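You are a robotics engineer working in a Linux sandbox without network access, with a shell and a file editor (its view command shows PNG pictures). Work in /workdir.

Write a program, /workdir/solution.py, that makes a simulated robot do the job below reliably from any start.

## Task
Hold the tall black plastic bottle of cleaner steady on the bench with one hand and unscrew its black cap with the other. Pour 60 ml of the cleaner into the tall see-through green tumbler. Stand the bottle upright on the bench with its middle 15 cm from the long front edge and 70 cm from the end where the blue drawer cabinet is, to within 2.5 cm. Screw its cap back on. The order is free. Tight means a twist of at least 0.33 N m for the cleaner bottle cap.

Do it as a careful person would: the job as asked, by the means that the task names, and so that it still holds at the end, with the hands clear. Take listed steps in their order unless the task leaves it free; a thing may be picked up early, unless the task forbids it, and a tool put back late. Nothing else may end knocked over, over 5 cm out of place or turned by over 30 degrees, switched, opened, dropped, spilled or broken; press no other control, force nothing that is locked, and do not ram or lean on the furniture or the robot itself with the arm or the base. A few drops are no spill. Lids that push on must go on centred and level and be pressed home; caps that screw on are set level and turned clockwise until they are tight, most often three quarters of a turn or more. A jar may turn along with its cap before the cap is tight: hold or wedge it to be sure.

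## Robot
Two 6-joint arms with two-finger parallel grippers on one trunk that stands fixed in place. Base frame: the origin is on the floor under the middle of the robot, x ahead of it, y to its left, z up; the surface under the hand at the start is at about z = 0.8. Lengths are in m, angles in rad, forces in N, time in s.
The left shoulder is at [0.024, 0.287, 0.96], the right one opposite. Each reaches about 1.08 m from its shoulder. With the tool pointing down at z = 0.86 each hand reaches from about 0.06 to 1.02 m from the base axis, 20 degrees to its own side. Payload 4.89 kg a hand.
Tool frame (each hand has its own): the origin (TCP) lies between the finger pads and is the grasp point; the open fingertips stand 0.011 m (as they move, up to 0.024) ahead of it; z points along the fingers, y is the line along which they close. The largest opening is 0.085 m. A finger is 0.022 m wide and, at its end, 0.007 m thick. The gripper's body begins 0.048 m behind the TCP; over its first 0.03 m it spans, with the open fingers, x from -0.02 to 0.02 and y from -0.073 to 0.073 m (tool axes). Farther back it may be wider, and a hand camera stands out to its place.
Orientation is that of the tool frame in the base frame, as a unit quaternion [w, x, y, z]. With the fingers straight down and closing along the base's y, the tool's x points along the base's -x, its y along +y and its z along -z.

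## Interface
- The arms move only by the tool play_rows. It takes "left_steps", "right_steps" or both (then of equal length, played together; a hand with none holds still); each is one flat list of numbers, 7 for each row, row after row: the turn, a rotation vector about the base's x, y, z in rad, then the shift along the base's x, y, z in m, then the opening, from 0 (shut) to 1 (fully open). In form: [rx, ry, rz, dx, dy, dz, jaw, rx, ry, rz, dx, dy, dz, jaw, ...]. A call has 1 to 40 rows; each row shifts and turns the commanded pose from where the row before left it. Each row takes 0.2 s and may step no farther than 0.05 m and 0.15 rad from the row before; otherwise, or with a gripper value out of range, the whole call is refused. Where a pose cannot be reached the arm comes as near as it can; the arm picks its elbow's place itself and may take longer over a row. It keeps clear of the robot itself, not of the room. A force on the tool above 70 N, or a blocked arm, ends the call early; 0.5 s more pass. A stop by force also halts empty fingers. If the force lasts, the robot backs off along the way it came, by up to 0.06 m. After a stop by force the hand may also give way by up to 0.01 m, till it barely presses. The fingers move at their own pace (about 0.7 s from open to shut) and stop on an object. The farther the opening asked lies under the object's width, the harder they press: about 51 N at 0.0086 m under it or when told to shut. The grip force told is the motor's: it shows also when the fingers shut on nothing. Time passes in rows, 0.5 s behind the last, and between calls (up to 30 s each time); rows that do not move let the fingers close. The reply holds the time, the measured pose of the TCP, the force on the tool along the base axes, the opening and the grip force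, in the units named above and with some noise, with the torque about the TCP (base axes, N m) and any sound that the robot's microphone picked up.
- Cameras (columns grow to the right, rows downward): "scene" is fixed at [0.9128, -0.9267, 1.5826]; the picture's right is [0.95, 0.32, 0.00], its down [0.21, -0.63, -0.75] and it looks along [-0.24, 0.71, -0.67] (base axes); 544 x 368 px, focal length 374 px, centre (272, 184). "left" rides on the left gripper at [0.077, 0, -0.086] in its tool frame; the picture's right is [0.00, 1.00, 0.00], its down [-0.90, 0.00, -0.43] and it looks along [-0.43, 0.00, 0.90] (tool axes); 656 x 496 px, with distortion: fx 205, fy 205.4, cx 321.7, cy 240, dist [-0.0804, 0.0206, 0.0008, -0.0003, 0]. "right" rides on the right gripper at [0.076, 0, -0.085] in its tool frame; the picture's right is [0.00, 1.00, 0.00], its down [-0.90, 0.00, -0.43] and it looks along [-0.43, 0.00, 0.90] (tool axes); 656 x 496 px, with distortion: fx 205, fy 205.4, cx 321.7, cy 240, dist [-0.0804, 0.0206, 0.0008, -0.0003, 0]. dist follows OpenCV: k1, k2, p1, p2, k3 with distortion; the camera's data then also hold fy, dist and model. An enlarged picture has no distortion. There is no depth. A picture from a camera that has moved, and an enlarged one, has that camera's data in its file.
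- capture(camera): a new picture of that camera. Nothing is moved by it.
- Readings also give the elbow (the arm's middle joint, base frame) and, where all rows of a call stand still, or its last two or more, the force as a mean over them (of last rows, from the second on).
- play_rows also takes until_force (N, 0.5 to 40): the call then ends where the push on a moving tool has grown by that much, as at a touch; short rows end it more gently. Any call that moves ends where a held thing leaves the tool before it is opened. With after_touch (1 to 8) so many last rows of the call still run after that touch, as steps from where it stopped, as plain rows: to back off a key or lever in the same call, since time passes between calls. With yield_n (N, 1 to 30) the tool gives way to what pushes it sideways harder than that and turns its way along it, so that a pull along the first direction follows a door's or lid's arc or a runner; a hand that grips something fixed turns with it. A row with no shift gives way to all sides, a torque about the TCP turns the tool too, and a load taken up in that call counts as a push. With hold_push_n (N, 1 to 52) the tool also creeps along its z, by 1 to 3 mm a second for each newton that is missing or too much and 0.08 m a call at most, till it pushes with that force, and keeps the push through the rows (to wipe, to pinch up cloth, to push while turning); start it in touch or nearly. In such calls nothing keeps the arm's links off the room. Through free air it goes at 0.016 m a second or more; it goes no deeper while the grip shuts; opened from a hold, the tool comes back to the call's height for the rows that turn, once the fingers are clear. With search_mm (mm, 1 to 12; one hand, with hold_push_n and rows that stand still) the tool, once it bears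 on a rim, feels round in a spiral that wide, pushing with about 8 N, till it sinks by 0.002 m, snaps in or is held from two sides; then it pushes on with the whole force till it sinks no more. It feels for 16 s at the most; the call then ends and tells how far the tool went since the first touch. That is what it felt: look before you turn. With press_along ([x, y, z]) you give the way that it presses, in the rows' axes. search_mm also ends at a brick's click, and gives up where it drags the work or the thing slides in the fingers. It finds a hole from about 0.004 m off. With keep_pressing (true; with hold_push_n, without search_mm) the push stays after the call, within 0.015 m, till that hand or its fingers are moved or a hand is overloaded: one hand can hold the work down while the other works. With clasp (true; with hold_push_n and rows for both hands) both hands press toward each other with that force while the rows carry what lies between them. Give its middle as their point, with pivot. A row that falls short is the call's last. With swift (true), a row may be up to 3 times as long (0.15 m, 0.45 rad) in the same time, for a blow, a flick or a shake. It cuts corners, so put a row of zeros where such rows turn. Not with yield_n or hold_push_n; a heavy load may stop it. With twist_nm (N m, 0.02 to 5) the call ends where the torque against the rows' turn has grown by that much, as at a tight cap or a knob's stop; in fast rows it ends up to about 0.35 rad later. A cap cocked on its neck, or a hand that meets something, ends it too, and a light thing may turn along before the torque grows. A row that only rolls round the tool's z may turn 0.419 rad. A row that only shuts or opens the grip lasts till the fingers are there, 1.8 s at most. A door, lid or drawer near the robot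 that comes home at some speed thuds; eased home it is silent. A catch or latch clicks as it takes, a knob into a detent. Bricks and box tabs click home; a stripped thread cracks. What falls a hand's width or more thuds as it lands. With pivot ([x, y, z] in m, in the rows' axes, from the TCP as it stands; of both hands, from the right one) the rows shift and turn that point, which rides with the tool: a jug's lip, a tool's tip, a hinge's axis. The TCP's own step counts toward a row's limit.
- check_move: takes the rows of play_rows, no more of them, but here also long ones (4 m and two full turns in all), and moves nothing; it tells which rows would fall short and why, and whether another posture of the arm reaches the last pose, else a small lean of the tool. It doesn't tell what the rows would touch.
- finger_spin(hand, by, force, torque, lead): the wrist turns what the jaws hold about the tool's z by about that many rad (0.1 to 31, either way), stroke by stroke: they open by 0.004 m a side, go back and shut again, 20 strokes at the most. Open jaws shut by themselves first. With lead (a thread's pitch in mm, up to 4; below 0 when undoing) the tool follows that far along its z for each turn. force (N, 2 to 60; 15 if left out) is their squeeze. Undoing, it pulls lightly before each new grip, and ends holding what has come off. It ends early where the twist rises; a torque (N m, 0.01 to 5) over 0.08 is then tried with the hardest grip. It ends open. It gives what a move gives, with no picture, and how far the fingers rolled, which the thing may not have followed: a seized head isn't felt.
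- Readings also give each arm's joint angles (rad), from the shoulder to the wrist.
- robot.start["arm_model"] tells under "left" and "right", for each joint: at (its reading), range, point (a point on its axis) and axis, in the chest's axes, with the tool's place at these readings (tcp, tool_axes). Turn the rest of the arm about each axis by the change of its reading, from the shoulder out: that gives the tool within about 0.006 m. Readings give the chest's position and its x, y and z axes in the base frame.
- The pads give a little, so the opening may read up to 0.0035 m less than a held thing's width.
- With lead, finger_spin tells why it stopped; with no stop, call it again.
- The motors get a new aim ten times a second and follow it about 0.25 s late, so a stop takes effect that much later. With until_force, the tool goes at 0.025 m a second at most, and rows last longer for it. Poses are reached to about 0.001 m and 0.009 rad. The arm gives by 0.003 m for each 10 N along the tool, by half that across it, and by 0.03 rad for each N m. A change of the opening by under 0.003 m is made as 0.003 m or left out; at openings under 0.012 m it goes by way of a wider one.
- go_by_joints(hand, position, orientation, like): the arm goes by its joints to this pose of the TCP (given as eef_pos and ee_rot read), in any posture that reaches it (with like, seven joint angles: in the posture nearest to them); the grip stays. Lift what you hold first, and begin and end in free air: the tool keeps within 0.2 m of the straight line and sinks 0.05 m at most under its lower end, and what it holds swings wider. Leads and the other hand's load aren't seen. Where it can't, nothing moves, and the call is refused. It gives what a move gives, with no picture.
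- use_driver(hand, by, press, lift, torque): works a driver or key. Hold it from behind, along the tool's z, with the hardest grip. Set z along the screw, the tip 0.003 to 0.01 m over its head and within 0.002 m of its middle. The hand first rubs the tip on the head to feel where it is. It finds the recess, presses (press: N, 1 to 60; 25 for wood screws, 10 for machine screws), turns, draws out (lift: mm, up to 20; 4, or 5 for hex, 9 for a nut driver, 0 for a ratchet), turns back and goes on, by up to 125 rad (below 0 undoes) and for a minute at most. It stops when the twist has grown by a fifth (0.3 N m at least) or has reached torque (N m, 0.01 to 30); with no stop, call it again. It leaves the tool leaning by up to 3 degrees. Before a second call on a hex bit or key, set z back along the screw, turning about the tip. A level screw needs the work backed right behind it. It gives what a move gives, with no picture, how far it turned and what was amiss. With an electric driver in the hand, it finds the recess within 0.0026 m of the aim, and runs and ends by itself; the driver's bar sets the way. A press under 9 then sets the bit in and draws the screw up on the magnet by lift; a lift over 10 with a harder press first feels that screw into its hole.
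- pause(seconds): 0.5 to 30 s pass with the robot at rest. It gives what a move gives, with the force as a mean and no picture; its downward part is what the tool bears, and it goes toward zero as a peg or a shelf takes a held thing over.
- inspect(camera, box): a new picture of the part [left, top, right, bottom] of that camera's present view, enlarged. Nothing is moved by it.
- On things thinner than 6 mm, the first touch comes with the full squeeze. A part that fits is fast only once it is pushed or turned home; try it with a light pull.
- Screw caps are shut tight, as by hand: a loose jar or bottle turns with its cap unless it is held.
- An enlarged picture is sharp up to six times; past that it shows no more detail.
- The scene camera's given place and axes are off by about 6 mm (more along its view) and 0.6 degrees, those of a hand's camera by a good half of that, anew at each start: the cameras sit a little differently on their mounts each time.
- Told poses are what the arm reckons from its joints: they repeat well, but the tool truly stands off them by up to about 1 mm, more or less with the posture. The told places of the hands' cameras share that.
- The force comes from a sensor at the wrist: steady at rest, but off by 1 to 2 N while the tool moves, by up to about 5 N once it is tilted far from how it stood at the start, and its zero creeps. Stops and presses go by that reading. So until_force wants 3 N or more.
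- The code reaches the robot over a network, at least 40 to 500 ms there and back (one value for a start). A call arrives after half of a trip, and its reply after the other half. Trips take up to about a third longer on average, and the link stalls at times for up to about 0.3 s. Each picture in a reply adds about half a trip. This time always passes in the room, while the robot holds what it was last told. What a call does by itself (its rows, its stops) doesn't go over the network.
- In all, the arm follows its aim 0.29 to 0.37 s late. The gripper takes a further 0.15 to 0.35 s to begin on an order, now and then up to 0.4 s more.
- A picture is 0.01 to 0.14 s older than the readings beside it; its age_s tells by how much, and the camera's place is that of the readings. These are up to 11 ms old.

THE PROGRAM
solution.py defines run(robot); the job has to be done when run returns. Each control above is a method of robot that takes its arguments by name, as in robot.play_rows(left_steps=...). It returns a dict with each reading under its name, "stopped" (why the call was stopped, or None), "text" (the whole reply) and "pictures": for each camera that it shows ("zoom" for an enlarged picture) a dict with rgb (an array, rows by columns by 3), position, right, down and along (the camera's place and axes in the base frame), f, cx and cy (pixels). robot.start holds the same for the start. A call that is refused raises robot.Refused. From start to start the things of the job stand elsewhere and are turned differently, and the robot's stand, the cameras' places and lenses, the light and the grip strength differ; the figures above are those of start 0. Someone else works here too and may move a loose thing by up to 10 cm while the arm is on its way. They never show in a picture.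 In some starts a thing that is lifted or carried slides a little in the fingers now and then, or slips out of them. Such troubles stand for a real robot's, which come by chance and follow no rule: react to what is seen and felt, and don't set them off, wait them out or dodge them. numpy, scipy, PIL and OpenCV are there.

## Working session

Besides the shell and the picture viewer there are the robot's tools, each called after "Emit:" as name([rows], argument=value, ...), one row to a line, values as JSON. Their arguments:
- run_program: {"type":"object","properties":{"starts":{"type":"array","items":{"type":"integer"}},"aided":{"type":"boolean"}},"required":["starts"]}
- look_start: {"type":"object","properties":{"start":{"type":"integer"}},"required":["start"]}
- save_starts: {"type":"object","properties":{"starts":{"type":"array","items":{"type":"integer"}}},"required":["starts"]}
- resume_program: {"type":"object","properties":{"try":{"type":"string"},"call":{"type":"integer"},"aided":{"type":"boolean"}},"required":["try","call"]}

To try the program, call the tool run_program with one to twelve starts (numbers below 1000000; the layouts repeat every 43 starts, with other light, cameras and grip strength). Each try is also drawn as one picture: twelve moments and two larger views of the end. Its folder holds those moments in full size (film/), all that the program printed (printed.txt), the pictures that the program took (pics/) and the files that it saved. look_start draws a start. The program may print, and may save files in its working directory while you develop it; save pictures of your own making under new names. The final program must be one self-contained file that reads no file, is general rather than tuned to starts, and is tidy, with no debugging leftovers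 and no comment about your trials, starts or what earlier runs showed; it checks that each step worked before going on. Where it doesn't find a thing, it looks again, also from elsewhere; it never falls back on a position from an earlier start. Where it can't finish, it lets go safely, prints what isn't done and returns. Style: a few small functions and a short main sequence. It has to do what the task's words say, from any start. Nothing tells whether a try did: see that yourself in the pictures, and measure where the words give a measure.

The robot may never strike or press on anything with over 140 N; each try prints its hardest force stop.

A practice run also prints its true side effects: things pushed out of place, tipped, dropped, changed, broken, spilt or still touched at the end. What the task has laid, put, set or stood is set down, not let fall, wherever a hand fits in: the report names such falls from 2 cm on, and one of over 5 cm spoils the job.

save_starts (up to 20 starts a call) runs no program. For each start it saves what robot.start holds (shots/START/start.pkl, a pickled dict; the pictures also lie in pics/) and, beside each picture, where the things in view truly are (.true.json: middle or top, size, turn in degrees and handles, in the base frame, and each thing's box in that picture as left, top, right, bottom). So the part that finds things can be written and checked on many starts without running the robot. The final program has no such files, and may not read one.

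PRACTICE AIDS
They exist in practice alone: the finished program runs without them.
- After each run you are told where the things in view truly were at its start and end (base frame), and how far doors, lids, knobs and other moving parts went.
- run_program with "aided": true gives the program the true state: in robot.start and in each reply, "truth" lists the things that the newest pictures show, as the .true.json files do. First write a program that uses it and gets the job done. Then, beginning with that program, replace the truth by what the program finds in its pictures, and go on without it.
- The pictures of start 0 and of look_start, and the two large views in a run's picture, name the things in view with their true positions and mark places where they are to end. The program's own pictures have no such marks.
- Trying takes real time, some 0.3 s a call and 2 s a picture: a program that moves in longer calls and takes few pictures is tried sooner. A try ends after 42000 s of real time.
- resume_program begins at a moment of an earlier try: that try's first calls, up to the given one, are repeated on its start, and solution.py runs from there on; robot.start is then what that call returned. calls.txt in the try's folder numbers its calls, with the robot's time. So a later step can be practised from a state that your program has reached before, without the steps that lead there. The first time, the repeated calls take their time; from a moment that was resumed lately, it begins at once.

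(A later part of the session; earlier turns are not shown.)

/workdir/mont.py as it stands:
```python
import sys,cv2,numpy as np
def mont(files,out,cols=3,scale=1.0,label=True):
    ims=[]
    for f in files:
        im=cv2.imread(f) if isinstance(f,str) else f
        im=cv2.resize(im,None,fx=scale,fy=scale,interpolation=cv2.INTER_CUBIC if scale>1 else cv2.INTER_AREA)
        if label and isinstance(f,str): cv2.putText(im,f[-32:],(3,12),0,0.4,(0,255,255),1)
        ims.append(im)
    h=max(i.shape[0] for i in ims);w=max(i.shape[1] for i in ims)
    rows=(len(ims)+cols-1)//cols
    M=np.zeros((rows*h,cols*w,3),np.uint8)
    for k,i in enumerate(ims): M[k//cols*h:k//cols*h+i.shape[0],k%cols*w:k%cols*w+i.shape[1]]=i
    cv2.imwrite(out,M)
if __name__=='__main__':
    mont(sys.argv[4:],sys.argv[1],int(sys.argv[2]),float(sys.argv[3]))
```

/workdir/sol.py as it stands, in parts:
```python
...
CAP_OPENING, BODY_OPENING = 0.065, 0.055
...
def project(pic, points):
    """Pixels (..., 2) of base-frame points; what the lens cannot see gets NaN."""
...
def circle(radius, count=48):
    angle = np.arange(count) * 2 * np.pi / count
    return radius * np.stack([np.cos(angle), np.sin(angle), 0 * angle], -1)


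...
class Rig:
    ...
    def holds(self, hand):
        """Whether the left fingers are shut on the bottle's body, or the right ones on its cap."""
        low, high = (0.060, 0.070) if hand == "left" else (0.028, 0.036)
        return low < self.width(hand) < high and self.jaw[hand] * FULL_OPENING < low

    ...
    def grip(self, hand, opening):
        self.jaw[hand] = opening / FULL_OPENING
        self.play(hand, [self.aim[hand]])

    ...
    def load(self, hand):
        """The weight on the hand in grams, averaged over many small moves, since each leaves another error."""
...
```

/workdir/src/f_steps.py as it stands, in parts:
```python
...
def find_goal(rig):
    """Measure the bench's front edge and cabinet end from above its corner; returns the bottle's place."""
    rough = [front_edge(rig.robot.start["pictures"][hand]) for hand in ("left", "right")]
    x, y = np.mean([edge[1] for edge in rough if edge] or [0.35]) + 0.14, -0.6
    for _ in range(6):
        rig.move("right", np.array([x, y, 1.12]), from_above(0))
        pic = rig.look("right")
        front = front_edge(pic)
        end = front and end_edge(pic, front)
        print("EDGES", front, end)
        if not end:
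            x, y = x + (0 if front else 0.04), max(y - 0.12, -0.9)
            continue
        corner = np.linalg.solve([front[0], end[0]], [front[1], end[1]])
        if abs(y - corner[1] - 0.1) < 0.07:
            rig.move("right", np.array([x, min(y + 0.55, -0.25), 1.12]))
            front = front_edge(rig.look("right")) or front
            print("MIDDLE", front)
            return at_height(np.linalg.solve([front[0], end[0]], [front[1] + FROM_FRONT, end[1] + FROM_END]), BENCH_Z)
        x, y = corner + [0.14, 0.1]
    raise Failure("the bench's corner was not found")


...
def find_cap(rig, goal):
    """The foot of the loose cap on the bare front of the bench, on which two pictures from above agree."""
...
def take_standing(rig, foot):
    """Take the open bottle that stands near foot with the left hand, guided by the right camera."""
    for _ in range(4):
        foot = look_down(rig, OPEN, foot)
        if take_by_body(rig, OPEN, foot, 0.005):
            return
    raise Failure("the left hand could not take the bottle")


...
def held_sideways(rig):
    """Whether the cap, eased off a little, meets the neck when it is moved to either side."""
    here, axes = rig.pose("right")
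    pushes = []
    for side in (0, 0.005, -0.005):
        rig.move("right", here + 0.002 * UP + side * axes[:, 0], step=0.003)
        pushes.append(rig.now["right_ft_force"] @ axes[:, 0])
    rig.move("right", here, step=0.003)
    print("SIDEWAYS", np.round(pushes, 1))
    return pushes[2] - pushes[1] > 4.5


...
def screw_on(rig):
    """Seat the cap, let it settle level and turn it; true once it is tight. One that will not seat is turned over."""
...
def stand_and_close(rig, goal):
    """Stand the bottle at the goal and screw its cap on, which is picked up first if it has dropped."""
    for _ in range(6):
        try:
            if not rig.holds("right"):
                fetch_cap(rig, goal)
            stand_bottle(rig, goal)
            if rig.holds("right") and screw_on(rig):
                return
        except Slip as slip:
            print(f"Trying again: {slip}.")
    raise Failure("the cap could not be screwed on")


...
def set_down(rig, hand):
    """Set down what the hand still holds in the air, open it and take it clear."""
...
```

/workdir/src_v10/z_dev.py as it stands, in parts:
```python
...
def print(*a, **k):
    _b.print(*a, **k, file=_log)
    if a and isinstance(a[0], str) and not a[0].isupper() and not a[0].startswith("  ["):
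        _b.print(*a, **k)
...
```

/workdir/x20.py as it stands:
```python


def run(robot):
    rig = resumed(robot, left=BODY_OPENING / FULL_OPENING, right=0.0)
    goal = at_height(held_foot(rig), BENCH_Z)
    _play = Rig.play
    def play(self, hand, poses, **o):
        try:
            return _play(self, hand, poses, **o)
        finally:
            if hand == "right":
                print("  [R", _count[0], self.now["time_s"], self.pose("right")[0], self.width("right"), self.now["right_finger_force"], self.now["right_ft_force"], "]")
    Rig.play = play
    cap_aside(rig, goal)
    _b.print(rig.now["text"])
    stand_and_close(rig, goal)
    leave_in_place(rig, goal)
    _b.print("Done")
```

```bash
cd /workdir; cut -c1-220 runs/068_start309/log.txt | grep -v "^left_\|^right_\|^chest" | head -70
```

```text
  [1 t=200.1 play_rows stopped: stopped in row 9 (right hand): the held thing left the tool; the commanded pose is now the measured one]
  [1 SOUND ['heard: thud']
  [R 1 200.1 [ 0.6348 -0.2813  1.0071] 0.0 31.7 [0.1, 0.0, 0.2] ]
The cap has to be picked up: the right hand lost its hold.
  [2 t=200.9 play_rows stopped: stopped in row 1 (right hand): the held thing left the tool; the commanded pose is now the measured one]
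  [R 2 200.9 [ 0.6346 -0.2808  1.007 ] 0.0 38.7 [0.5, -0.3, 0.1] ]
The cap has to be picked up: the right hand lost its hold.
  [R 3 202.0 [ 0.6345 -0.2806  1.007 ] 0.0 38.6 [0.3, -0.4, 0.2] ]
  [R 4 203.1 [ 0.6345 -0.2806  1.007 ] 0.0 38.2 [0.3, -0.1, 0.0] ]
  [R 7 212.0 [ 0.6349 -0.2803  1.0068] 0.0656 0.0 [0.0, -0.3, 0.4] ]
  [R 8 213.9 [ 0.6346 -0.2003  1.0507] 0.0656 0.1 [0.1, -0.1, -0.1] ]
  [p9 t=213.9 right ]
  [R 10 216.4 [ 0.6584 -0.2799  0.9999] 0.0656 0.0 [0.2, -0.5, 0.1] ]
  [p11 t=216.4 right ]
LOOSE [ 0.6587 -0.2804  0.8   ] 0.6082971 [ 0.6582 -0.2814  0.8   ] 0.54690033
  [R 12 219.4 [ 0.6577 -0.2809  0.8503] 0.0656 0.1 [0.0, -0.3, 0.6] ]
  [R 13 222.1 [ 0.6581 -0.2811  0.8252] 0.0656 0.0 [0.2, -0.4, 0.1] ]
  [R 14 223.9 [ 0.6581 -0.281   0.8251] 0.032 48.1 [0.0, 0.0, 0.1] ]
  [R 15 226.9 [ 0.6579 -0.2808  1.0069] 0.032 48.3 [0.3, -0.3, -0.1] ]
  [R 16 228.2 [ 0.6343 -0.2807  1.0071] 0.032 47.5 [0.7, -0.4, -0.1] ]
STAND [0.08 0.32 0.02]
  [R 17 229.3 [ 0.6345 -0.2805  1.007 ] 0.032 47.6 [0.8, -0.5, -0.3] ]
  [20 t=238.5 play_rows stopped: stopped in row 10 (left hand): the force on the tool changed by as much as was asked; the commanded pose now lies on the row's line, as far along as the tool got]
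  [R 23 245.7 [ 0.6348 -0.1011  1.0501] 0.032 47.7 [0.2, -0.6, 0.1] ]
  [p24 t=245.7 right ]
BOTTLE [ 0.6339 -0.1084  0.8   ] 0.5496588
  [p27 t=248.8 right ]
BOTTLE [ 0.6339 -0.1084  0.8   ] 0.530329
STAND [-0.0008 -0.008   0.    ]
  [R 30 257.6 [ 0.6337 -0.1082  1.0016] 0.032 47.4 [-0.1, -0.3, 0.8] ]
  [31 t=264.3 play_rows stopped: stopped in row 12 (right hand): it sank and bears again, or is held from two sides; the commanded pose is now the measured one]
  [R 31 264.3 [ 0.6308 -0.1099  0.9834] 0.032 48.3 [0.4, -0.7, 1.6] ]
SEATED [-0.0031 -0.0015  0.0064] [0. 0. 0.]
  [R 32 265.4 [ 0.6309 -0.11    0.9855] 0.032 48.2 [-0.3, 0.1, 0.4] ]
  [R 33 266.8 [ 0.6284 -0.1116  0.9858] 0.032 48.0 [3.9, 2.0, -1.1] ]
  [R 34 268.4 [ 0.634  -0.108   0.9849] 0.032 47.7 [-5.1, -3.0, 1.3] ]
  [R 35 269.7 [ 0.6314 -0.1102  0.9835] 0.032 48.1 [-0.4, -0.1, 0.5] ]
SIDEWAYS [ 0.2 -4.4  5.9]
  [R 36 271.2 [ 0.6314 -0.1103  0.9835] 0.048 0.0 [-0.1, 0.0, 0.4] ]
  [R 37 272.4 [ 0.6341 -0.1083  0.9801] 0.048 0.0 [-0.3, -0.9, 0.3] ]
  [38 t=312.8 finger_spin stopped: the twist at the wrist rose to the torque asked for]
SPIN the twist at the wrist rose to the torque asked for 6.615 [ 0.6328 -0.1078  0.9777] 0.0476 0.0652
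  [R 39 314.3 [ 0.6328 -0.1078  0.9777] 0.0648 0.1 [-0.3, -0.3, 0.8] ]
  [R 40 315.4 [ 0.6328 -0.1078  0.9777] 0.0648 0.1 [-0.2, -0.1, 1.0] ]
  [R 41 318.1 [ 0.6307 -0.1084  1.0976] 0.0648 0.0 [0.2, -0.3, 0.3] ]
  [R 44 324.6 [ 0.6342 -0.1012  1.05  ] 0.0648 0.1 [-0.5, -0.5, 0.6] ]
  [p45 t=324.6 right ]
BOTTLE [ 0.6302 -0.1104  0.8   ] 0.5473792
  [R 46 327.0 [ 0.6346 -0.1011  1.1298] 0.0648 0.0 [0.0, -0.2, 0.0] ]
```

Emit:
resume_program(try="067_start308", call=159)

```text
start 308: the program crashed; ended at 743 s after 154 calls; force stops 0; side effects: cleaner bottle is still touched; cleaner bottle/cap is still touched; picture: runs/069_start308/film.png
truly, at the start (base frame, m): cleaner bottle middle [0.498, 0.041, 0.882], turned 84.0 degrees; rinse tumbler middle [0.847, 0.168, 0.846], turned -90.0 degrees; front bench strip top [0.43, 0.0, 0.8], turned -90.0 degrees; cleaner bottle cap middle [0.498, 0.041, 0.962], turned 84.0 degrees; spout cap middle [0.818, -0.315, 0.931], turned -90.0 degrees; needle case middle [0.734, 0.194, 0.808], turned 69.0 degrees; wooden clay tool middle [0.724, -0.149, 0.805], turned -94.0 degrees; green paint jar cap middle [0.847, 0.236, 0.872], turned -15.0 degrees; small cleaning brush middle [0.674, -0.067, 0.803], turned -51.0 degrees; big cleaning brush middle [0.689, -0.08, 0.804], turned -4.0 degrees; steel pick middle [0.731, -0.167, 0.803], turned -85.0 degrees; sculpting spatula middle [0.739, -0.178, 0.802], turned -84.0 degrees; air valve middle [0.686, 0.119, 0.806], turned 51.0 degrees; pliers handle middle [0.754, -0.198, 0.806], turned to -0.0 degrees (shut 0.0, open 28.0); teal paint bottle cap middle [0.889, 0.211, 0.897], turned -90.0 degrees; pliers middle [0.747, -0.214, 0.805], turned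 -73.0 degrees
truly, at the end (base frame, m): cleaner bottle middle [0.519, 0.222, 0.903], turned 87.0 degrees; rinse tumbler middle [0.847, 0.168, 0.846], turned -90.0 degrees; front bench strip top [0.43, 0.0, 0.8], turned -90.0 degrees; cleaner bottle cap middle [0.508, 0.306, 0.913], turned -101.0 degrees; air valve middle [0.686, 0.119, 0.806], turned 51.0 degrees; airbrush handle middle [0.657, 0.074, 0.806], turned -6.0 degrees; needle case middle [0.734, 0.194, 0.808], turned 69.0 degrees; needle guide middle [0.729, 0.111, 0.803], turned -174.0 degrees; airbrush body middle [0.706, 0.053, 0.808], turned 101.0 degrees; paper towel middle [0.725, 0.018, 0.803], its own corners [[0.6, 0.156, 0.8], [0.597, -0.098, 0.8], [0.849, -0.127, 0.8], [0.844, 0.14, 0.833]], 100% lying open; airbrush needle middle [0.77, 0.069, 0.801], turned 4.0 degrees; small plastic cup middle [0.717, -0.002, 0.816], turned -90.0 degrees; green paint jar cap middle [0.847, 0.236, 0.872], turned -15.0 degrees; big cleaning brush middle [0.689, -0.08, 0.804], turned -4.0 degrees; green paint jar middle [0.847, 0.236, 0.837], turned -15.0 degrees; blank toy head middle [0.68, -0.635, 0.914], turned -90.0 degrees
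truly, parts that move: pliers handle turns from 0 (shut) to 28 (open) degrees: -0 at the start, -0 to -0 on the way, -0 at the end; turntable plate turns from 0 (shut) to 360 (open) degrees: 0 at the start, 0 to 0 on the way, 0 at the end; spray trigger slides from 0 (shut) to 3 (open) mm: -0 at the start, -0 to -0 on the way, -0 at the end; regulator knob turns from 0 (shut) to 280 (open) degrees: 0 at the start, 0 to 0 on the way, 0 at the end; compressor power key slides from 0 (shut) to 2 (open) mm: -0 at the start, -0 to -0 on the way, -0 at the end
time_s: 288.8
left_eef_pos: [0.4439, -0.1059, 0.875]
left_ee_rot: [0.34, 0.621, -0.34, 0.619]
left_ft_force: [-1.9, -2.0, 4.2]
left_torque: [0.51, 0.44, 0.32]
left_width: 0.0625
left_finger_force: 44.6
left_joint angles: [0.571, 0.527, 0.0, 2.155, 1.108, -1.136, 0.0]
left_elbow: [0.236, 0.2989, 1.327]
right_eef_pos: [0.4371, -0.2763, 1.007]
right_ee_rot: [0.001, -0.28, 0.96, 0.001]
right_ft_force: [0.1, 1.1, 0.0]
right_torque: [-0.17, 0.02, 0.0]
right_width: 0.0
right_finger_force: 38.3
right_joint angles: [0.023, -0.216, 0.0, 2.115, 1.901, 1.567, -0.543]
right_elbow: [-0.0319, -0.4151, 1.375]
right joints allow a turn about the tool's z of: [3.491, -2.443]
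chest position: [-0.0001, -0.0001, 0.9599]
chest axes: [[1.0, 0.0, 0.0], [0.0, 1.0, 0.0], [0.0, 0.0, 1.0]]
The cap has to be picked up: the right hand lost its hold.
The cap has to be picked up: the right hand lost its hold.
Traceback (most recent call last):
  File "solution.py", line 1142, in run
    stand_and_close(rig, goal)
    ~~~~~~~~~~~~~~~^^^^^^^^^^^
  File "solution.py", line 929, in stand_and_close
    fetch_cap(rig, goal)
    ~~~~~~~~~^^^^^^^^^^^
  File "solution.py", line 837, in fetch_cap
    foot = find_cap(rig, goal)
  File "solution.py", line 592, in find_cap
    raise Failure("the cap was not found on the bench")
<run_path>.Failure: the cap was not found on the bench
```

```bash
cd /workdir; cp final_v10.py solution.py; cut -c1-200 runs/069_start308/log.txt | grep -v "^left_\|^right_\|^chest" | head -230
```

```text
  [R 1 288.8 [ 0.4371 -0.2763  1.007 ] 0.0 38.3 [0.1, 1.1, 0.0] ]
  [R 2 289.7 [ 0.437  -0.2759  1.007 ] 0.0 38.4 [0.0, 1.0, 0.2] ]
  [R 5 298.3 [ 0.4372 -0.276   1.0071] 0.0651 0.0 [-0.2, 0.5, 0.2] ]
  [R 6 300.1 [ 0.4376 -0.1959  1.0502] 0.0651 0.0 [0.2, 0.9, -0.1] ]
  [p7 t=300.1 right ]
  [R 8 301.8 [ 0.4582 -0.1763  1.    ] 0.0651 0.0 [-0.3, 0.5, 0.5] ]
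  [p9 t=301.8 right ]
LOOSE [ 0.4583 -0.1769  0.8   ] 0.5712122 [ 0.4588 -0.1769  0.8   ] 0.5227411
  [R 10 304.6 [ 0.4585 -0.1763  0.8498] 0.0651 0.1 [-0.4, 0.5, 0.3] ]
  [R 11 307.1 [ 0.4583 -0.1766  0.8249] 0.0651 0.1 [0.0, 0.7, 0.6] ]
  [R 12 308.9 [ 0.4582 -0.1765  0.8251] 0.0318 47.7 [-0.2, 0.6, 0.9] ]
  [R 13 311.7 [ 0.4576 -0.1765  1.0068] 0.0318 47.8 [0.1, 0.7, 0.0] ]
  [14 t=313.9 play_rows stopped: stopped in row 6 (right hand): the held thing left the tool; the commanded pose is now the measured one]
  [14 SOUND ['heard: thud']
  [R 14 313.9 [ 0.4376 -0.2761  1.0067] 0.0 32.7 [0.1, 0.8, 0.0] ]
The cap has to be picked up: the right hand lost its hold.
  [R 15 314.9 [ 0.4376 -0.2759  1.0066] 0.0 38.8 [0.1, 0.9, 0.1] ]
  [R 16 316.7 [ 0.4378 -0.2759  1.0065] 0.0648 0.1 [-0.1, 0.8, 0.2] ]
  [R 17 318.5 [ 0.4373 -0.1961  1.0496] 0.0648 0.0 [0.0, 0.7, -0.1] ]
  [p18 t=318.5 right ]
  [R 19 320.6 [ 0.4317 -0.2768  1.0004] 0.0648 0.1 [-0.2, 1.2, 0.0] ]
  [p20 t=320.6 right ]
LOOSE [ 0.4318 -0.2769  0.8   ] 0.7006477 [ 0.4313 -0.2774  0.8   ] 0.68562526
  [R 21 323.4 [ 0.4307 -0.2774  0.8496] 0.0648 0.1 [0.0, 0.8, 0.5] ]
  [R 22 326.0 [ 0.4308 -0.2777  0.8248] 0.0648 0.1 [-0.4, 0.7, 0.7] ]
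  [R 23 328.1 [ 0.4309 -0.2777  0.825 ] 0.0318 48.2 [-0.8, 0.6, 0.8] ]
  [24 t=329.6 play_rows stopped: stopped in row 5 (right hand): the held thing left the tool; the commanded pose is now the measured one]
  [R 24 329.6 [ 0.4301 -0.2776  0.9029] 0.0 38.4 [0.0, 0.6, 0.8] ]
The cap has to be picked up: the right hand lost its hold.
  [R 25 331.6 [ 0.4316 -0.2774  1.0067] 0.0 38.8 [-0.3, 0.7, -0.6] ]
  [R 26 332.6 [ 0.4383 -0.2764  1.0073] 0.0 37.6 [-0.3, 0.7, -0.2] ]
  [R 27 334.4 [ 0.4382 -0.2764  1.0072] 0.0651 0.1 [-0.6, 0.5, 0.0] ]
  [R 28 336.2 [ 0.4381 -0.1962  1.0502] 0.0651 0.1 [-0.2, 0.3, 0.2] ]
  [p29 t=336.2 right ]
  [R 30 338.3 [ 0.4301 -0.2764  0.9996] 0.0651 0.0 [0.3, 1.0, 0.5] ]
  [p31 t=338.3 right ]
LOOSE [ 0.4298 -0.2764  0.8   ] 0.6953406 [ 0.4293 -0.2774  0.8   ] 0.68536955
  [R 32 341.0 [ 0.429  -0.2774  0.8496] 0.0651 0.2 [-0.1, 0.5, 0.4] ]
  [R 33 343.6 [ 0.4296 -0.2772  0.8249] 0.0651 0.0 [0.3, 0.8, 0.5] ]
  [R 34 345.4 [ 0.4296 -0.2772  0.825 ] 0.0318 47.6 [0.2, 0.8, 1.0] ]
  [R 35 348.2 [ 0.4291 -0.2774  1.0067] 0.0318 47.9 [0.3, 0.4, 0.4] ]
  [R 36 349.2 [ 0.4381 -0.2763  1.0067] 0.0318 48.0 [-0.4, 0.7, 0.3] ]
STAND [0.08 0.32 0.02]
  [R 37 350.1 [ 0.4382 -0.2762  1.0065] 0.0318 47.6 [-0.1, 1.0, 0.6] ]
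  [40 t=358.8 play_rows stopped: stopped in row 9 (left hand): the force on the tool changed by as much as was asked; the commanded pose now lies on the row's line, as far along as the tool got]
  [R 43 365.7 [ 0.4389 -0.0961  1.0495] 0.0318 47.7 [0.4, 0.6, 0.4] ]
  [p44 t=365.7 right ]
BOTTLE [ 0.4407 -0.093   0.8   ] 0.5232787
  [p47 t=368.4 right ]
BOTTLE [ 0.4402 -0.0935  0.8   ] 0.49240223
STAND [0.0029 0.0033 0.    ]
  [R 50 376.9 [ 0.4408 -0.093   1.001 ] 0.0318 48.3 [0.3, 1.4, 0.5] ]
  [R 51 395.3 [ 0.4469 -0.0942  0.9902] 0.0318 47.8 [0.6, 3.1, 5.4] ]
SEATED [ 0.0062 -0.0012  0.0132] [0. 0. 0.]
  [R 52 396.3 [ 0.4469 -0.0943  0.9901] 0.0318 47.9 [0.3, 1.3, 0.0] ]
  [R 53 397.5 [ 0.4434 -0.0971  0.9901] 0.0314 47.8 [0.0, 0.2, 0.2] ]
  [R 54 399.0 [ 0.4503 -0.0925  0.99  ] 0.0314 47.8 [-0.5, 0.5, 0.1] ]
  [R 55 400.2 [ 0.4472 -0.0948  0.99  ] 0.0314 47.7 [1.0, 1.9, 5.6] ]
SIDEWAYS [-1.  -0.1  0.2]
  [R 56 401.4 [ 0.4468 -0.0944  0.9997] 0.0314 48.1 [0.3, 0.6, 0.1] ]
  [R 57 402.4 [ 0.4448 -0.0935  0.9995] 0.0314 47.5 [0.9, 0.3, 0.3] ]
  [R 58 420.6 [ 0.4501 -0.0938  0.99  ] 0.0314 47.9 [0.7, 2.8, 7.6] ]
SEATED [ 0.0094 -0.0008  0.013 ] [0.004 0.    0.   ]
  [R 59 421.5 [ 0.4495 -0.0952  0.9903] 0.0314 47.5 [0.2, 1.2, 0.8] ]
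  [R 60 422.7 [ 0.4459 -0.0977  0.9899] 0.0314 47.9 [-0.3, 0.2, 0.4] ]
  [R 61 424.3 [ 0.454  -0.0927  0.9899] 0.0314 47.9 [-0.9, 0.1, 3.2] ]
  [R 62 425.5 [ 0.4504 -0.0942  0.99  ] 0.0314 47.9 [1.9, 1.5, 5.6] ]
SIDEWAYS [-0.8  0.1  0.7]
  [R 63 426.7 [ 0.4497 -0.0946  0.9992] 0.0314 47.9 [0.4, 0.5, -0.5] ]
  [R 64 427.9 [ 0.441  -0.0897  0.9995] 0.0314 48.0 [0.5, 0.5, 0.4] ]
  [R 65 446.0 [ 0.4466 -0.0905  0.99  ] 0.0314 47.6 [-0.5, 3.0, 7.2] ]
SEATED [0.0059 0.0025 0.013 ] [0.    0.004 0.   ]
  [R 66 447.0 [ 0.446  -0.0918  0.99  ] 0.0314 47.9 [-0.3, 0.8, 0.3] ]
  [R 67 448.2 [ 0.4418 -0.095   0.9899] 0.0314 48.2 [0.2, 1.6, 2.4] ]
  [R 68 449.8 [ 0.4501 -0.0895  0.9902] 0.0314 47.9 [-0.7, -0.3, 3.2] ]
  [R 69 450.9 [ 0.4469 -0.0918  0.9901] 0.0314 48.0 [1.9, 3.2, 8.9] ]
SIDEWAYS [-0.2 -1.   0.8]
  [R 70 452.1 [ 0.4462 -0.0922  0.9992] 0.0314 47.9 [-0.1, 0.3, 0.3] ]
  [R 71 453.3 [ 0.4359 -0.0945  0.9987] 0.0314 47.9 [0.6, 0.6, 0.3] ]
  [R 72 471.5 [ 0.4357 -0.1005  0.9899] 0.0314 48.1 [2.7, 0.0, 8.5] ]
SEATED [-0.005  -0.0075  0.0129] [-0.004  0.     0.   ]
  [R 73 472.5 [ 0.4347 -0.1003  0.9901] 0.0314 47.5 [0.7, 0.4, 3.0] ]
  [R 74 473.7 [ 0.4302 -0.1019  0.9899] 0.0314 48.3 [0.3, -0.1, 3.2] ]
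  [R 75 475.3 [ 0.4376 -0.0977  0.99  ] 0.0314 47.8 [-0.7, -0.3, 4.1] ]
  [R 76 476.5 [ 0.4349 -0.0993  0.9899] 0.0314 47.8 [2.7, 1.7, 8.1] ]
SIDEWAYS [-0.8 -0.2  0.7]
  [R 77 477.7 [ 0.4343 -0.0997  0.9991] 0.0314 48.1 [0.0, 0.3, -0.1] ]
  [R 78 478.7 [ 0.4399 -0.0962  0.9991] 0.0314 47.7 [-0.1, 0.2, 0.3] ]
  [R 79 496.9 [ 0.4392 -0.1026  0.9901] 0.0314 47.8 [2.4, 0.6, 7.1] ]
SEATED [-0.0015 -0.0096  0.0131] [-0.    -0.004  0.   ]
  [R 80 497.8 [ 0.4376 -0.1028  0.9898] 0.0314 47.7 [0.5, 0.3, 0.5] ]
  [R 81 499.0 [ 0.4333 -0.1049  0.9899] 0.0314 47.8 [0.8, 1.1, 3.3] ]
  [R 82 500.6 [ 0.4409 -0.1006  0.99  ] 0.0314 47.8 [-1.3, 0.0, 3.8] ]
  [R 83 501.8 [ 0.4382 -0.1024  0.99  ] 0.0314 47.3 [2.2, 1.6, 8.9] ]
SIDEWAYS [-0.6 -1.3  1.1]
  [R 84 503.0 [ 0.4376 -0.1031  0.9994] 0.0314 48.1 [-0.1, 0.1, 0.8] ]
  [R 89 515.6 [0.5379 0.1073 1.0032] 0.0314 48.0 [0.0, 0.3, 0.7] ]
  [R 92 523.1 [0.5375 0.1064 1.0081] 0.0655 0.1 [0.1, 0.5, -0.1] ]
  [R 93 525.7 [0.5378 0.1071 1.1233] 0.0655 0.0 [0.2, 0.6, 0.4] ]
  [R 96 536.4 [0.5381 0.107  1.0035] 0.0655 0.0 [0.0, 0.4, 0.5] ]
  [R 97 539.0 [0.5399 0.1078 1.0041] 0.0318 46.2 [5.6, 5.2, 1.2] ]
  [R 100 549.2 [ 0.4385 -0.2727  1.0049] 0.0318 46.6 [0.2, 0.9, 0.3] ]
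  [R 103 557.0 [ 0.4382 -0.0928  1.0469] 0.0318 46.6 [0.1, -0.4, 0.4] ]
  [p104 t=557.0 right ]
BOTTLE [ 0.4447 -0.0925  0.8   ] 0.5474314
  [p107 t=561.2 right ]
BOTTLE [ 0.4447 -0.093   0.8   ] 0.5239093
STAND [0.0069 0.0038 0.    ]
  [R 110 569.7 [ 0.4423 -0.0923  0.9993] 0.0318 47.0 [0.3, 0.1, 0.9] ]
  [R 111 587.9 [ 0.4464 -0.0896  0.9858] 0.0318 46.1 [-1.0, -7.4, 5.2] ]
SEATED [0.0017 0.0029 0.0088] [0. 0. 0.]
  [R 112 588.9 [ 0.4461 -0.0896  0.9859] 0.0318 46.3 [1.2, -6.5, 1.0] ]
  [R 113 590.0 [ 0.443  -0.0913  0.986 ] 0.0318 46.3 [6.4, -3.3, 0.1] ]
  [R 114 591.6 [ 0.4504 -0.087   0.9861] 0.0318 46.4 [0.9, -5.8, 0.6] ]
  [R 115 592.9 [ 0.4477 -0.0888  0.9859] 0.0318 46.3 [5.4, -2.6, 3.3] ]
SIDEWAYS [ 2.5 -3.6  2.4]
  [R 116 595.1 [ 0.4477 -0.0893  0.9858] 0.0488 0.0 [-0.1, 0.9, 0.4] ]
  [R 117 596.2 [ 0.4434 -0.0905  0.978 ] 0.0488 0.1 [0.4, 1.1, 0.7] ]
SPIN None 12.008 [ 0.4432 -0.0954  0.9841] 0.0503 0.0625
  [119 t=654.7 finger_spin stopped: it has come off its thread and is still held]
SPIN it has come off its thread and is still held -5.061 [ 0.4454 -0.0928  0.9928] 0.034 0.0625
  [R 120 655.9 [ 0.4445 -0.0922  1.007 ] 0.034 47.8 [0.3, 0.3, -0.7] ]
  [R 121 659.9 [ 0.4447 -0.0924  1.0069] 0.0337 48.0 [0.2, 0.4, -0.1] ]
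STAND [0.0069 0.0038 0.    ]
  [R 122 660.9 [ 0.4447 -0.0925  1.0019] 0.0337 47.4 [0.2, 0.3, 0.2] ]
  [R 123 678.9 [ 0.4432 -0.0844  0.9934] 0.0337 47.9 [1.9, -0.4, 5.3] ]
SEATED [-0.0015  0.0081  0.0164] [0. 0. 0.]
  [R 124 679.8 [ 0.4425 -0.0847  0.9939] 0.0337 48.4 [1.5, 0.6, 1.8] ]
  [R 125 681.0 [ 0.4389 -0.0872  0.9946] 0.0337 47.3 [2.9, 1.9, 3.0] ]
  [R 126 682.6 [ 0.4462 -0.0823  0.9941] 0.0337 47.7 [-1.7, -1.6, 3.3] ]
  [R 127 683.8 [ 0.4434 -0.0841  0.9936] 0.0337 47.8 [2.2, 0.1, 5.0] ]
SIDEWAYS [-1.6 -3.5  2.3]
  [R 128 685.5 [ 0.4434 -0.0841  0.9937] 0.0481 0.0 [0.6, 0.6, 0.0] ]
  [R 129 687.1 [ 0.4444 -0.0922  0.9784] 0.0481 0.0 [0.6, 0.9, -0.1] ]
  [130 t=701.2 finger_spin stopped: the twist at the wrist rose to the torque asked for]
SPIN the twist at the wrist rose to the torque asked for 0.157 [ 0.4456 -0.095   0.979 ] 0.0396 0.0625
  [R 131 702.4 [ 0.4451 -0.0951  1.0092] 0.0488 0.0 [0.5, 0.1, -0.4] ]
  [R 132 705.2 [ 0.4366 -0.2758  1.0071] 0.0488 0.0 [0.4, 0.9, -0.2] ]
  [R 135 713.1 [ 0.4369 -0.2762  1.0069] 0.0655 0.1 [0.4, 0.9, -0.4] ]
  [R 136 714.9 [ 0.4372 -0.1963  1.0498] 0.0655 0.0 [0.7, 0.0, -0.7] ]
  [p137 t=714.9 right ]
  [R 138 718.0 [ 0.575  -0.0698  0.9998] 0.0655 0.1 [0.7, 0.6, 0.1] ]
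  [p139 t=718.0 right ]
LOOSE [ 0.5758 -0.0704  0.8   ] 0.12635542 [ 0.5818 -0.0654  0.8   ] 0.12289289
  [R 140 722.7 [ 0.4358 -0.3955  1.0499] 0.0655 0.1 [0.4, -0.2, -0.1] ]
  [p141 t=722.7 right ]
  [R 142 725.6 [ 0.2821 -0.3449  0.9999] 0.0655 0.0 [1.0, 0.5, -0.1] ]
  [p143 t=725.6 right ]
LOOSE [ 0.2833 -0.3454  0.8   ] 0.23613998 [ 0.2698 -0.3594  0.8   ] 0.2156417
  [R 144 730.3 [ 0.4362 -0.0456  1.0508] 0.0655 0.0 [0.9, -0.2, 0.1] ]
  [p145 t=730.3 right ]
  [R 146 733.1 [0.5765 0.011  1.    ] 0.0655 0.0 [0.5, 0.2, -0.2] ]
  [p147 t=733.1 right ]
LOOSE [0.5778 0.0106 0.8   ] 0.14225584 [0.5828 0.0106 0.8   ] 0.11875356
  [R 148 739.9 [ 0.4367 -0.5461  1.0492] 0.0655 0.0 [0.5, 0.7, -0.1] ]
  [p149 t=739.9 right ]
  [R 150 742.6 [ 0.4516 -0.4018  0.9993] 0.0655 0.1 [0.0, 0.3, 0.3] ]
  [p151 t=742.6 right ]
LOOSE [ 0.4523 -0.4024  0.8   ] 0.12476391 [ 0.4803 -0.4179  0.8   ] 0.09674567
```

View /workdir/runs/069_start308/film.png

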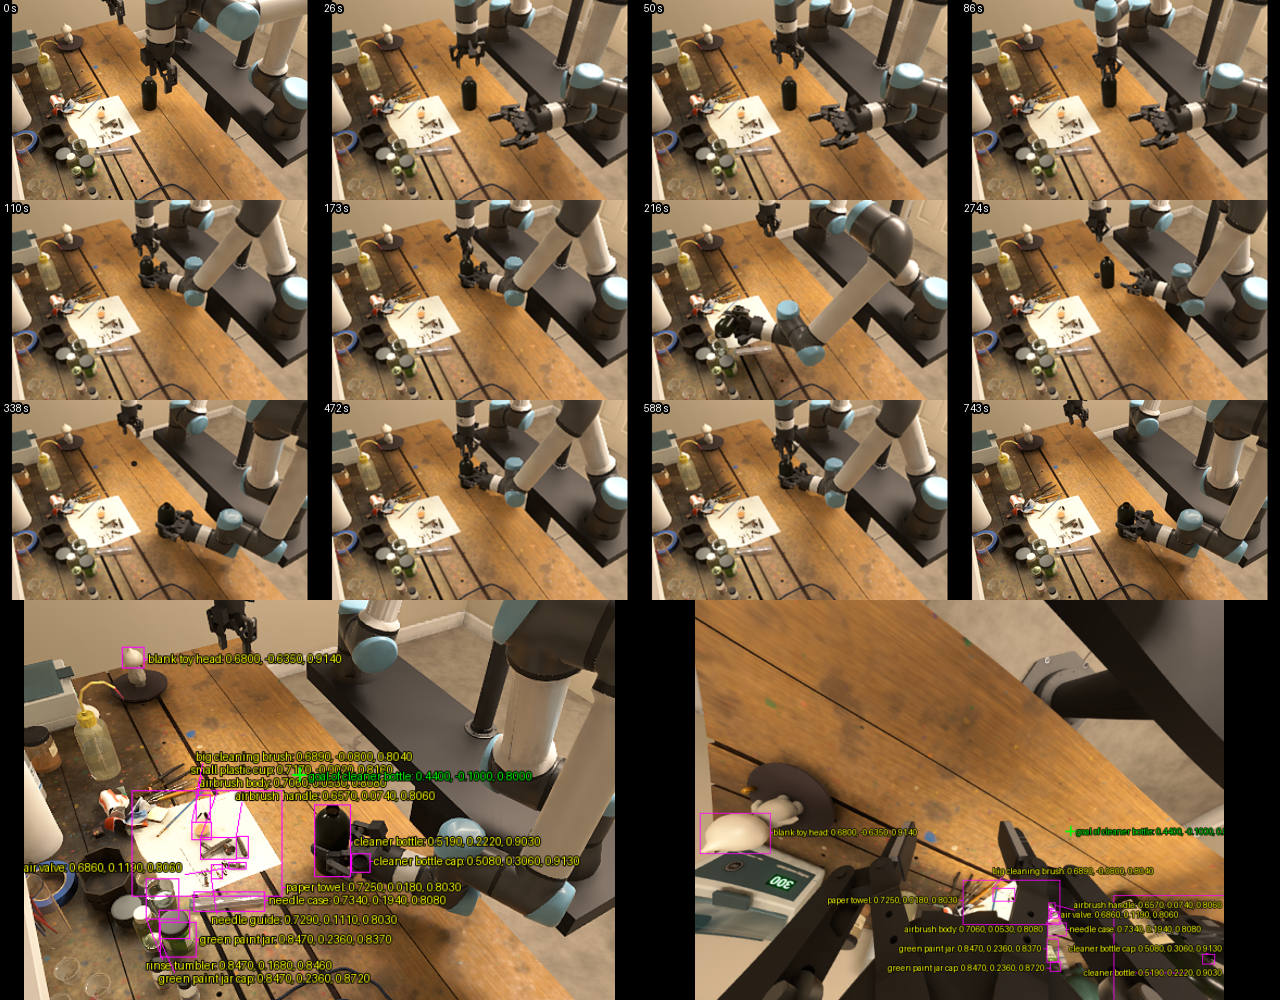

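```bash
cd /workdir; python3 - <<'E'
import glob,re,numpy as np
rows=[]
for f in sorted(glob.glob('runs/0[3-6]*/log.txt')):
    L=open(f).read().splitlines(); z=None; sw=None; ended=None; prev=''
    ev=[]
    for i,l in enumerate(L):
        if l.startswith('SEATED'):
            v=re.findall(r'-?\d+\.\d*(?:e-?\d+)?',l); z=[float(x)*1000 for x in v[:3]]
            sank=any('it sank' in k or 'snap' in k for k in L[max(0,i-2):i])
        elif l.startswith('SIDEWAYS') and z:
            v=[float(x) for x in re.findall(r'-?\d+\.\d*',l)]; d=v[-1]-v[-2]
            nxt=next((k for k in L[i+1:] if k.startswith(('SPIN','SEATED'))),'')
            rows.append((f[5:-8],z,sank,d,nxt[:70]))
ok=[r for r in rows if 'torque asked' in r[4] and float(re.findall(r'for (-?[\d.]+)',r[4])[0])>3.5]
print(len(rows),len(ok))
Z=np.array([r[1][2] for r in ok]); print('ok z',np.percentile(Z,[0,5,50,95,100]),'sank',np.mean([r[2] for r in ok]),'d',np.percentile([r[3] for r in ok],[0,5,50,95,100]))
print('ok but odd'); 
for r in ok:
    if not r[2] or r[1][2]>7.3: print(r)
print('not ok')
for r in rows:
    if r not in ok: print(r[0],np.round(r[1],1),r[2],round(r[3],1),r[4][:60] if r[4].startswith('SPIN') else '')
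E
cat src/f_steps.py | sed -n '/^def fetch_cap/,/^# ---.*pouring/p' | grep -n "print" 
```

```text
65 45
ok z [-1.7  -1.5   2.8   4.42  6.9 ] sank 0.7111111111111111 d [ 9.1   9.34 10.6  13.68 14.7 ]
ok but odd
('034_start32', [-1.1, -0.3, 3.4], False, 13.6, 'SPIN the twist at the wrist rose to the torque asked for 6.144 [ 0.536')
('036_start38', [-1.1, -0.7, -1.6], False, 12.3, 'SPIN the twist at the wrist rose to the torque asked for 6.126 [ 0.633')
('036_start39', [-0.2, -0.7, -1.5], False, 11.8, 'SPIN the twist at the wrist rose to the torque asked for 6.039 [ 0.488')
('036_start40', [-0.1, -1.6, 6.8999999999999995], False, 13.3, 'SPIN the twist at the wrist rose to the torque asked for 6.126 [ 0.539')
('036_start44', [-0.9, -0.2, 2.8], False, 13.5, 'SPIN the twist at the wrist rose to the torque asked for 6.126 [ 0.441')
('036_start45', [-7.7, -0.9, -1.5], False, 12.399999999999999, 'SPIN the twist at the wrist rose to the torque asked for 5.341 [ 0.483')
('049_start109', [-0.8, -1.7, 3.4], False, 13.7, 'SPIN the twist at the wrist rose to the torque asked for 5.358 [ 0.539')
('049_start138', [-0.3, -1.2, -0.2], False, 14.5, 'SPIN the twist at the wrist rose to the torque asked for 5.952 [ 0.481')
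('054_start127', [0.2, 0.2, 2.8], False, 13.5, 'SPIN the twist at the wrist rose to the torque asked for 6.126 [ 0.530')
('054_start9', [-1.0, -1.1, 3.7], False, 13.3, 'SPIN the twist at the wrist rose to the torque asked for 5.952 [ 0.480')
('055_start127', [0.1, 4.0, -1.7], False, 12.1, 'SPIN the twist at the wrist rose to the torque asked for 5.096 [ 0.532')
('065_start290', [-0.2, -2.2, 2.7], False, 13.1, 'SPIN the twist at the wrist rose to the torque asked for 5.096 [ 0.528')
('065_start291', [-1.5, -0.4, 2.8], False, 14.7, 'SPIN the twist at the wrist rose to the torque asked for 6.126 [ 0.486')
not ok
031_start31 [-0.6 -2.4  1. ] True 0.1 
035_start37 [ 6.6 -2.2 11.7] False 1.9 
035_start37 [ 9.5 -2.1 11.6] False 0.6 
035_start37 [ 6.4  2.4 11.8] False 1.9 
035_start37 [ 0.4 -2.8 11.8] False 1.1 
035_start37 [ 5.2 -5.5 11.7] False 2.4 
036_start45 [-1.  -6.7 13.3] False 2.5 
036_start45 [ 2.6 -6.5 13.2] False 2.6 
036_start45 [-1.3 -2.8 13.1] False 1.7 
036_start45 [-5.4 -6.5 13. ] False 2.7 
036_start45 [-3.3 -9.8 13.2] False 0.2 
055_start127 [1.8 1.1 3.1] True 1.0 
055_start127 [2.9 1.9 3.2] True 0.8 
069_start308 [ 6.2 -1.2 13.2] False 0.3 
069_start308 [ 9.4 -0.8 13. ] False 0.6 
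069_start308 [ 5.9  2.5 13. ] False 1.8 
069_start308 [-5.  -7.5 12.9] False 0.9 
069_start308 [-1.5 -9.6 13.1] False 2.4 
069_start308 [1.7 2.9 8.8] False 6.0 SPIN None 12.008 [ 0.4432 -0.0954  0.9841] 0.0503 0.0625
069_start308 [-1.5  8.1 16.4] False 5.8 SPIN the twist at the wrist rose to the torque asked for 0.1
43:        print(f"The cap has to be picked up: {slip}.")
60:    print("SIDEWAYS", np.round(pushes, 1))
69:        print("SEATED", rig.pose("right")[0] - seat, np.zeros(3) + offset)
105:            print(f"Trying again: {slip}.")
```

```bash
cd /workdir; ls runs/069_start308/ runs/069_start308/film runs/069_start308/pics | tr '\n' ' '; echo; grep -l "roll_cap\|turn_cap_over" x*.py; grep -c "SEATED" runs/*/log.txt | awk -F: '$2>=5'
```

```text
runs/069_start308/: calls.txt film film.png log.txt p104.pkl p107.pkl p137.pkl p139.pkl p141.pkl p143.pkl p145.pkl p147.pkl p149.pkl p151.pkl p18.pkl p20.pkl p29.pkl p31.pkl p44.pkl p47.pkl p7.pkl p9.pkl pics printed.txt solution.py  runs/069_start308/film: 00_0s.png 01_26s.png 02_50s.png 03_86s.png 04_110s.png 05_173s.png 06_216s.png 07_274s.png 08_338s.png 09_472s.png 10_588s.png 11_743s.png  runs/069_start308/pics: 192_left.json 192_left.png 193_right.json 193_right.png 201_right.json 201_right.png 203_right.json 203_right.png 213_right.json 213_right.png 216_right.json 216_right.png 225_right.json 225_right.png 228_right.json 228_right.png 242_right.json 242_right.png 245_right.json 245_right.png 310_right.json 310_right.png 313_right.json 313_right.png 347_right.json 347_right.png 349_right.json 349_right.png 351_right.json 351_right.png 353_right.json 353_right.png 355_right.json 355_right.png 357_right.json 357_right.png 359_right.json 359_right.png 361_right.json 361_right.png 
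x9.py
runs/035_start37/log.txt:6
runs/036_start45/log.txt:6
runs/069_start308/log.txt:7
```

```bash
cd /workdir; cat > cp1.py <<'E'
import sys,pickle,numpy as np,cv2
from sol import *
from mont import mont
ims=[]
for f in sys.argv[1:]:
    p,now=pickle.load(open('runs/'+f+'.pkl','rb'))
    here=np.array(now['right_eef_pos']); axes=Rotation.from_quat(np.roll(now['right_ee_rot'],-1)).as_matrix()
    c=here+axes@[0,0,0.016]; u=project(p,c); z=7
    M=np.array([[z,0,280-z*u[0]],[0,z,280-z*u[1]]])
    im=cv2.warpAffine(np.ascontiguousarray((255*(p['rgb'][:,:,::-1]/255.)**0.45).astype(np.uint8)),M,(560,560),flags=cv2.INTER_CUBIC)
    for h in (0.0095,0.0225):
        ring=here+(circle(0.016,40)+[0,0,h])@axes.T
        for q in project(p,ring)@M[:,:2].T+M[:,2]: cv2.circle(im,(int(q[0]),int(q[1])),1,(0,255,0),-1)
    cv2.putText(im,f,(5,20),0,0.6,(0,255,255),2); ims.append(im)
mont(ims,'v/a.png',3,1.0)
E
python3 cp1.py 068_start309/p24 069_start308/p44 069_start308/p104 068_start309/p27 069_start308/p47 069_start308/p107
```

```text
(no output)
```

View /workdir/v/a.png

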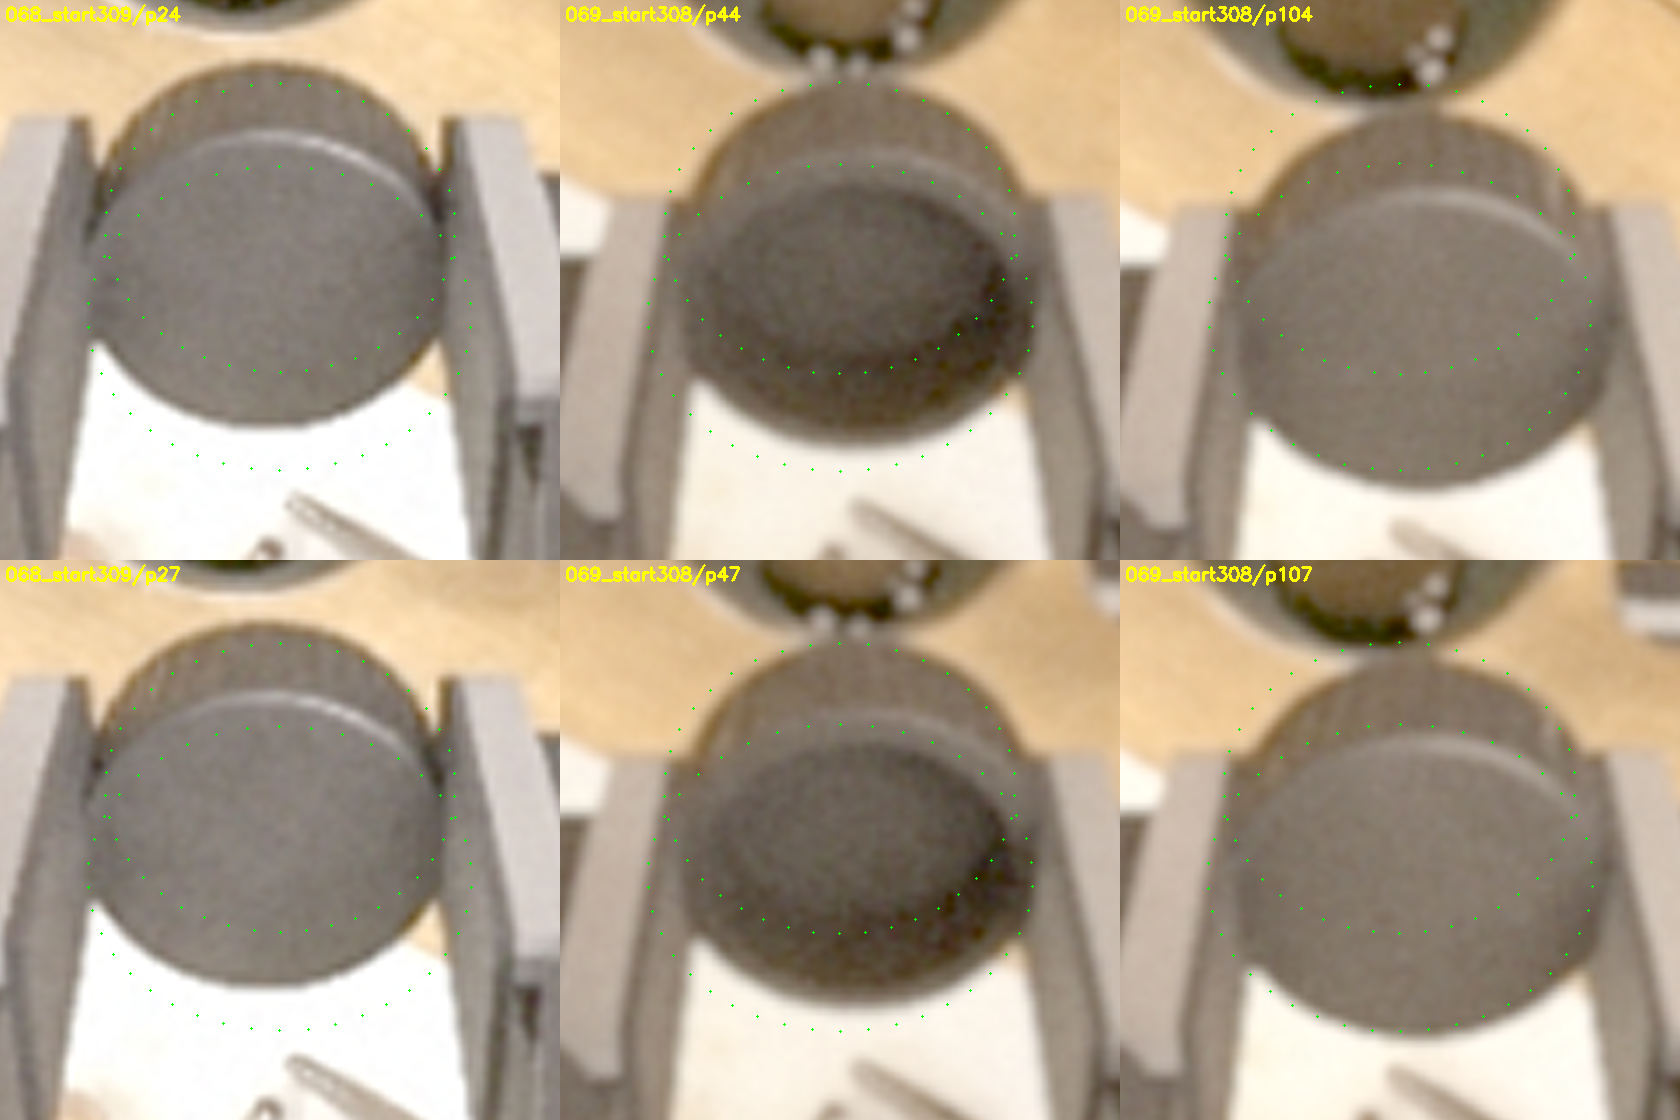

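```bash
cd /workdir; python3 - <<'E'
f='src/f_steps.py'; s=open(f).read()
def rep(a,b):
    global s
    assert s.count(a)==1,a
    s=s.replace(a,b)
rep('pushes[2] - pushes[1] > 4.5','pushes[2] - pushes[1] > 7.5')
rep('''    """Stand the bottle at the goal and screw its cap on, which is picked up first if it has dropped."""
    for _ in range(6):''','''    """Stand the bottle at the goal and screw its cap on.

    A cap that has dropped is picked up first. One that did not go on is laid down and taken afresh, which levels it.
    """
    for _ in range(8):''')
rep('''            if rig.holds("right") and screw_on(rig):
                return
''','''            if rig.holds("right") and screw_on(rig):
                return
            set_down(rig, "right")
''')
rep('''    for _ in range(4):
        rig.grip("right", CAP_OPENING)
        foot = find_cap(rig, goal)''','''    for _ in range(6):
        rig.grip("right", CAP_OPENING)
        foot = find_cap(rig, goal)''')
open(f,'w').write(s)
E
sed -n '/^def stand_and_close/,/^# ---/p' src/f_steps.py; sh exp.sh x20.py
```

```text
def stand_and_close(rig, goal):
    """Stand the bottle at the goal and screw its cap on.

    A cap that has dropped is picked up first. One that did not go on is laid down and taken afresh, which levels it.
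    """
    for _ in range(8):
        try:
            if not rig.holds("right"):
                fetch_cap(rig, goal)
            stand_bottle(rig, goal)
            if rig.holds("right") and screw_on(rig):
                return
            set_down(rig, "right")
        except Slip as slip:
            print(f"Trying again: {slip}.")
    raise Failure("the cap could not be screwed on")


# ---------------------------------------------------------------- pouring
```

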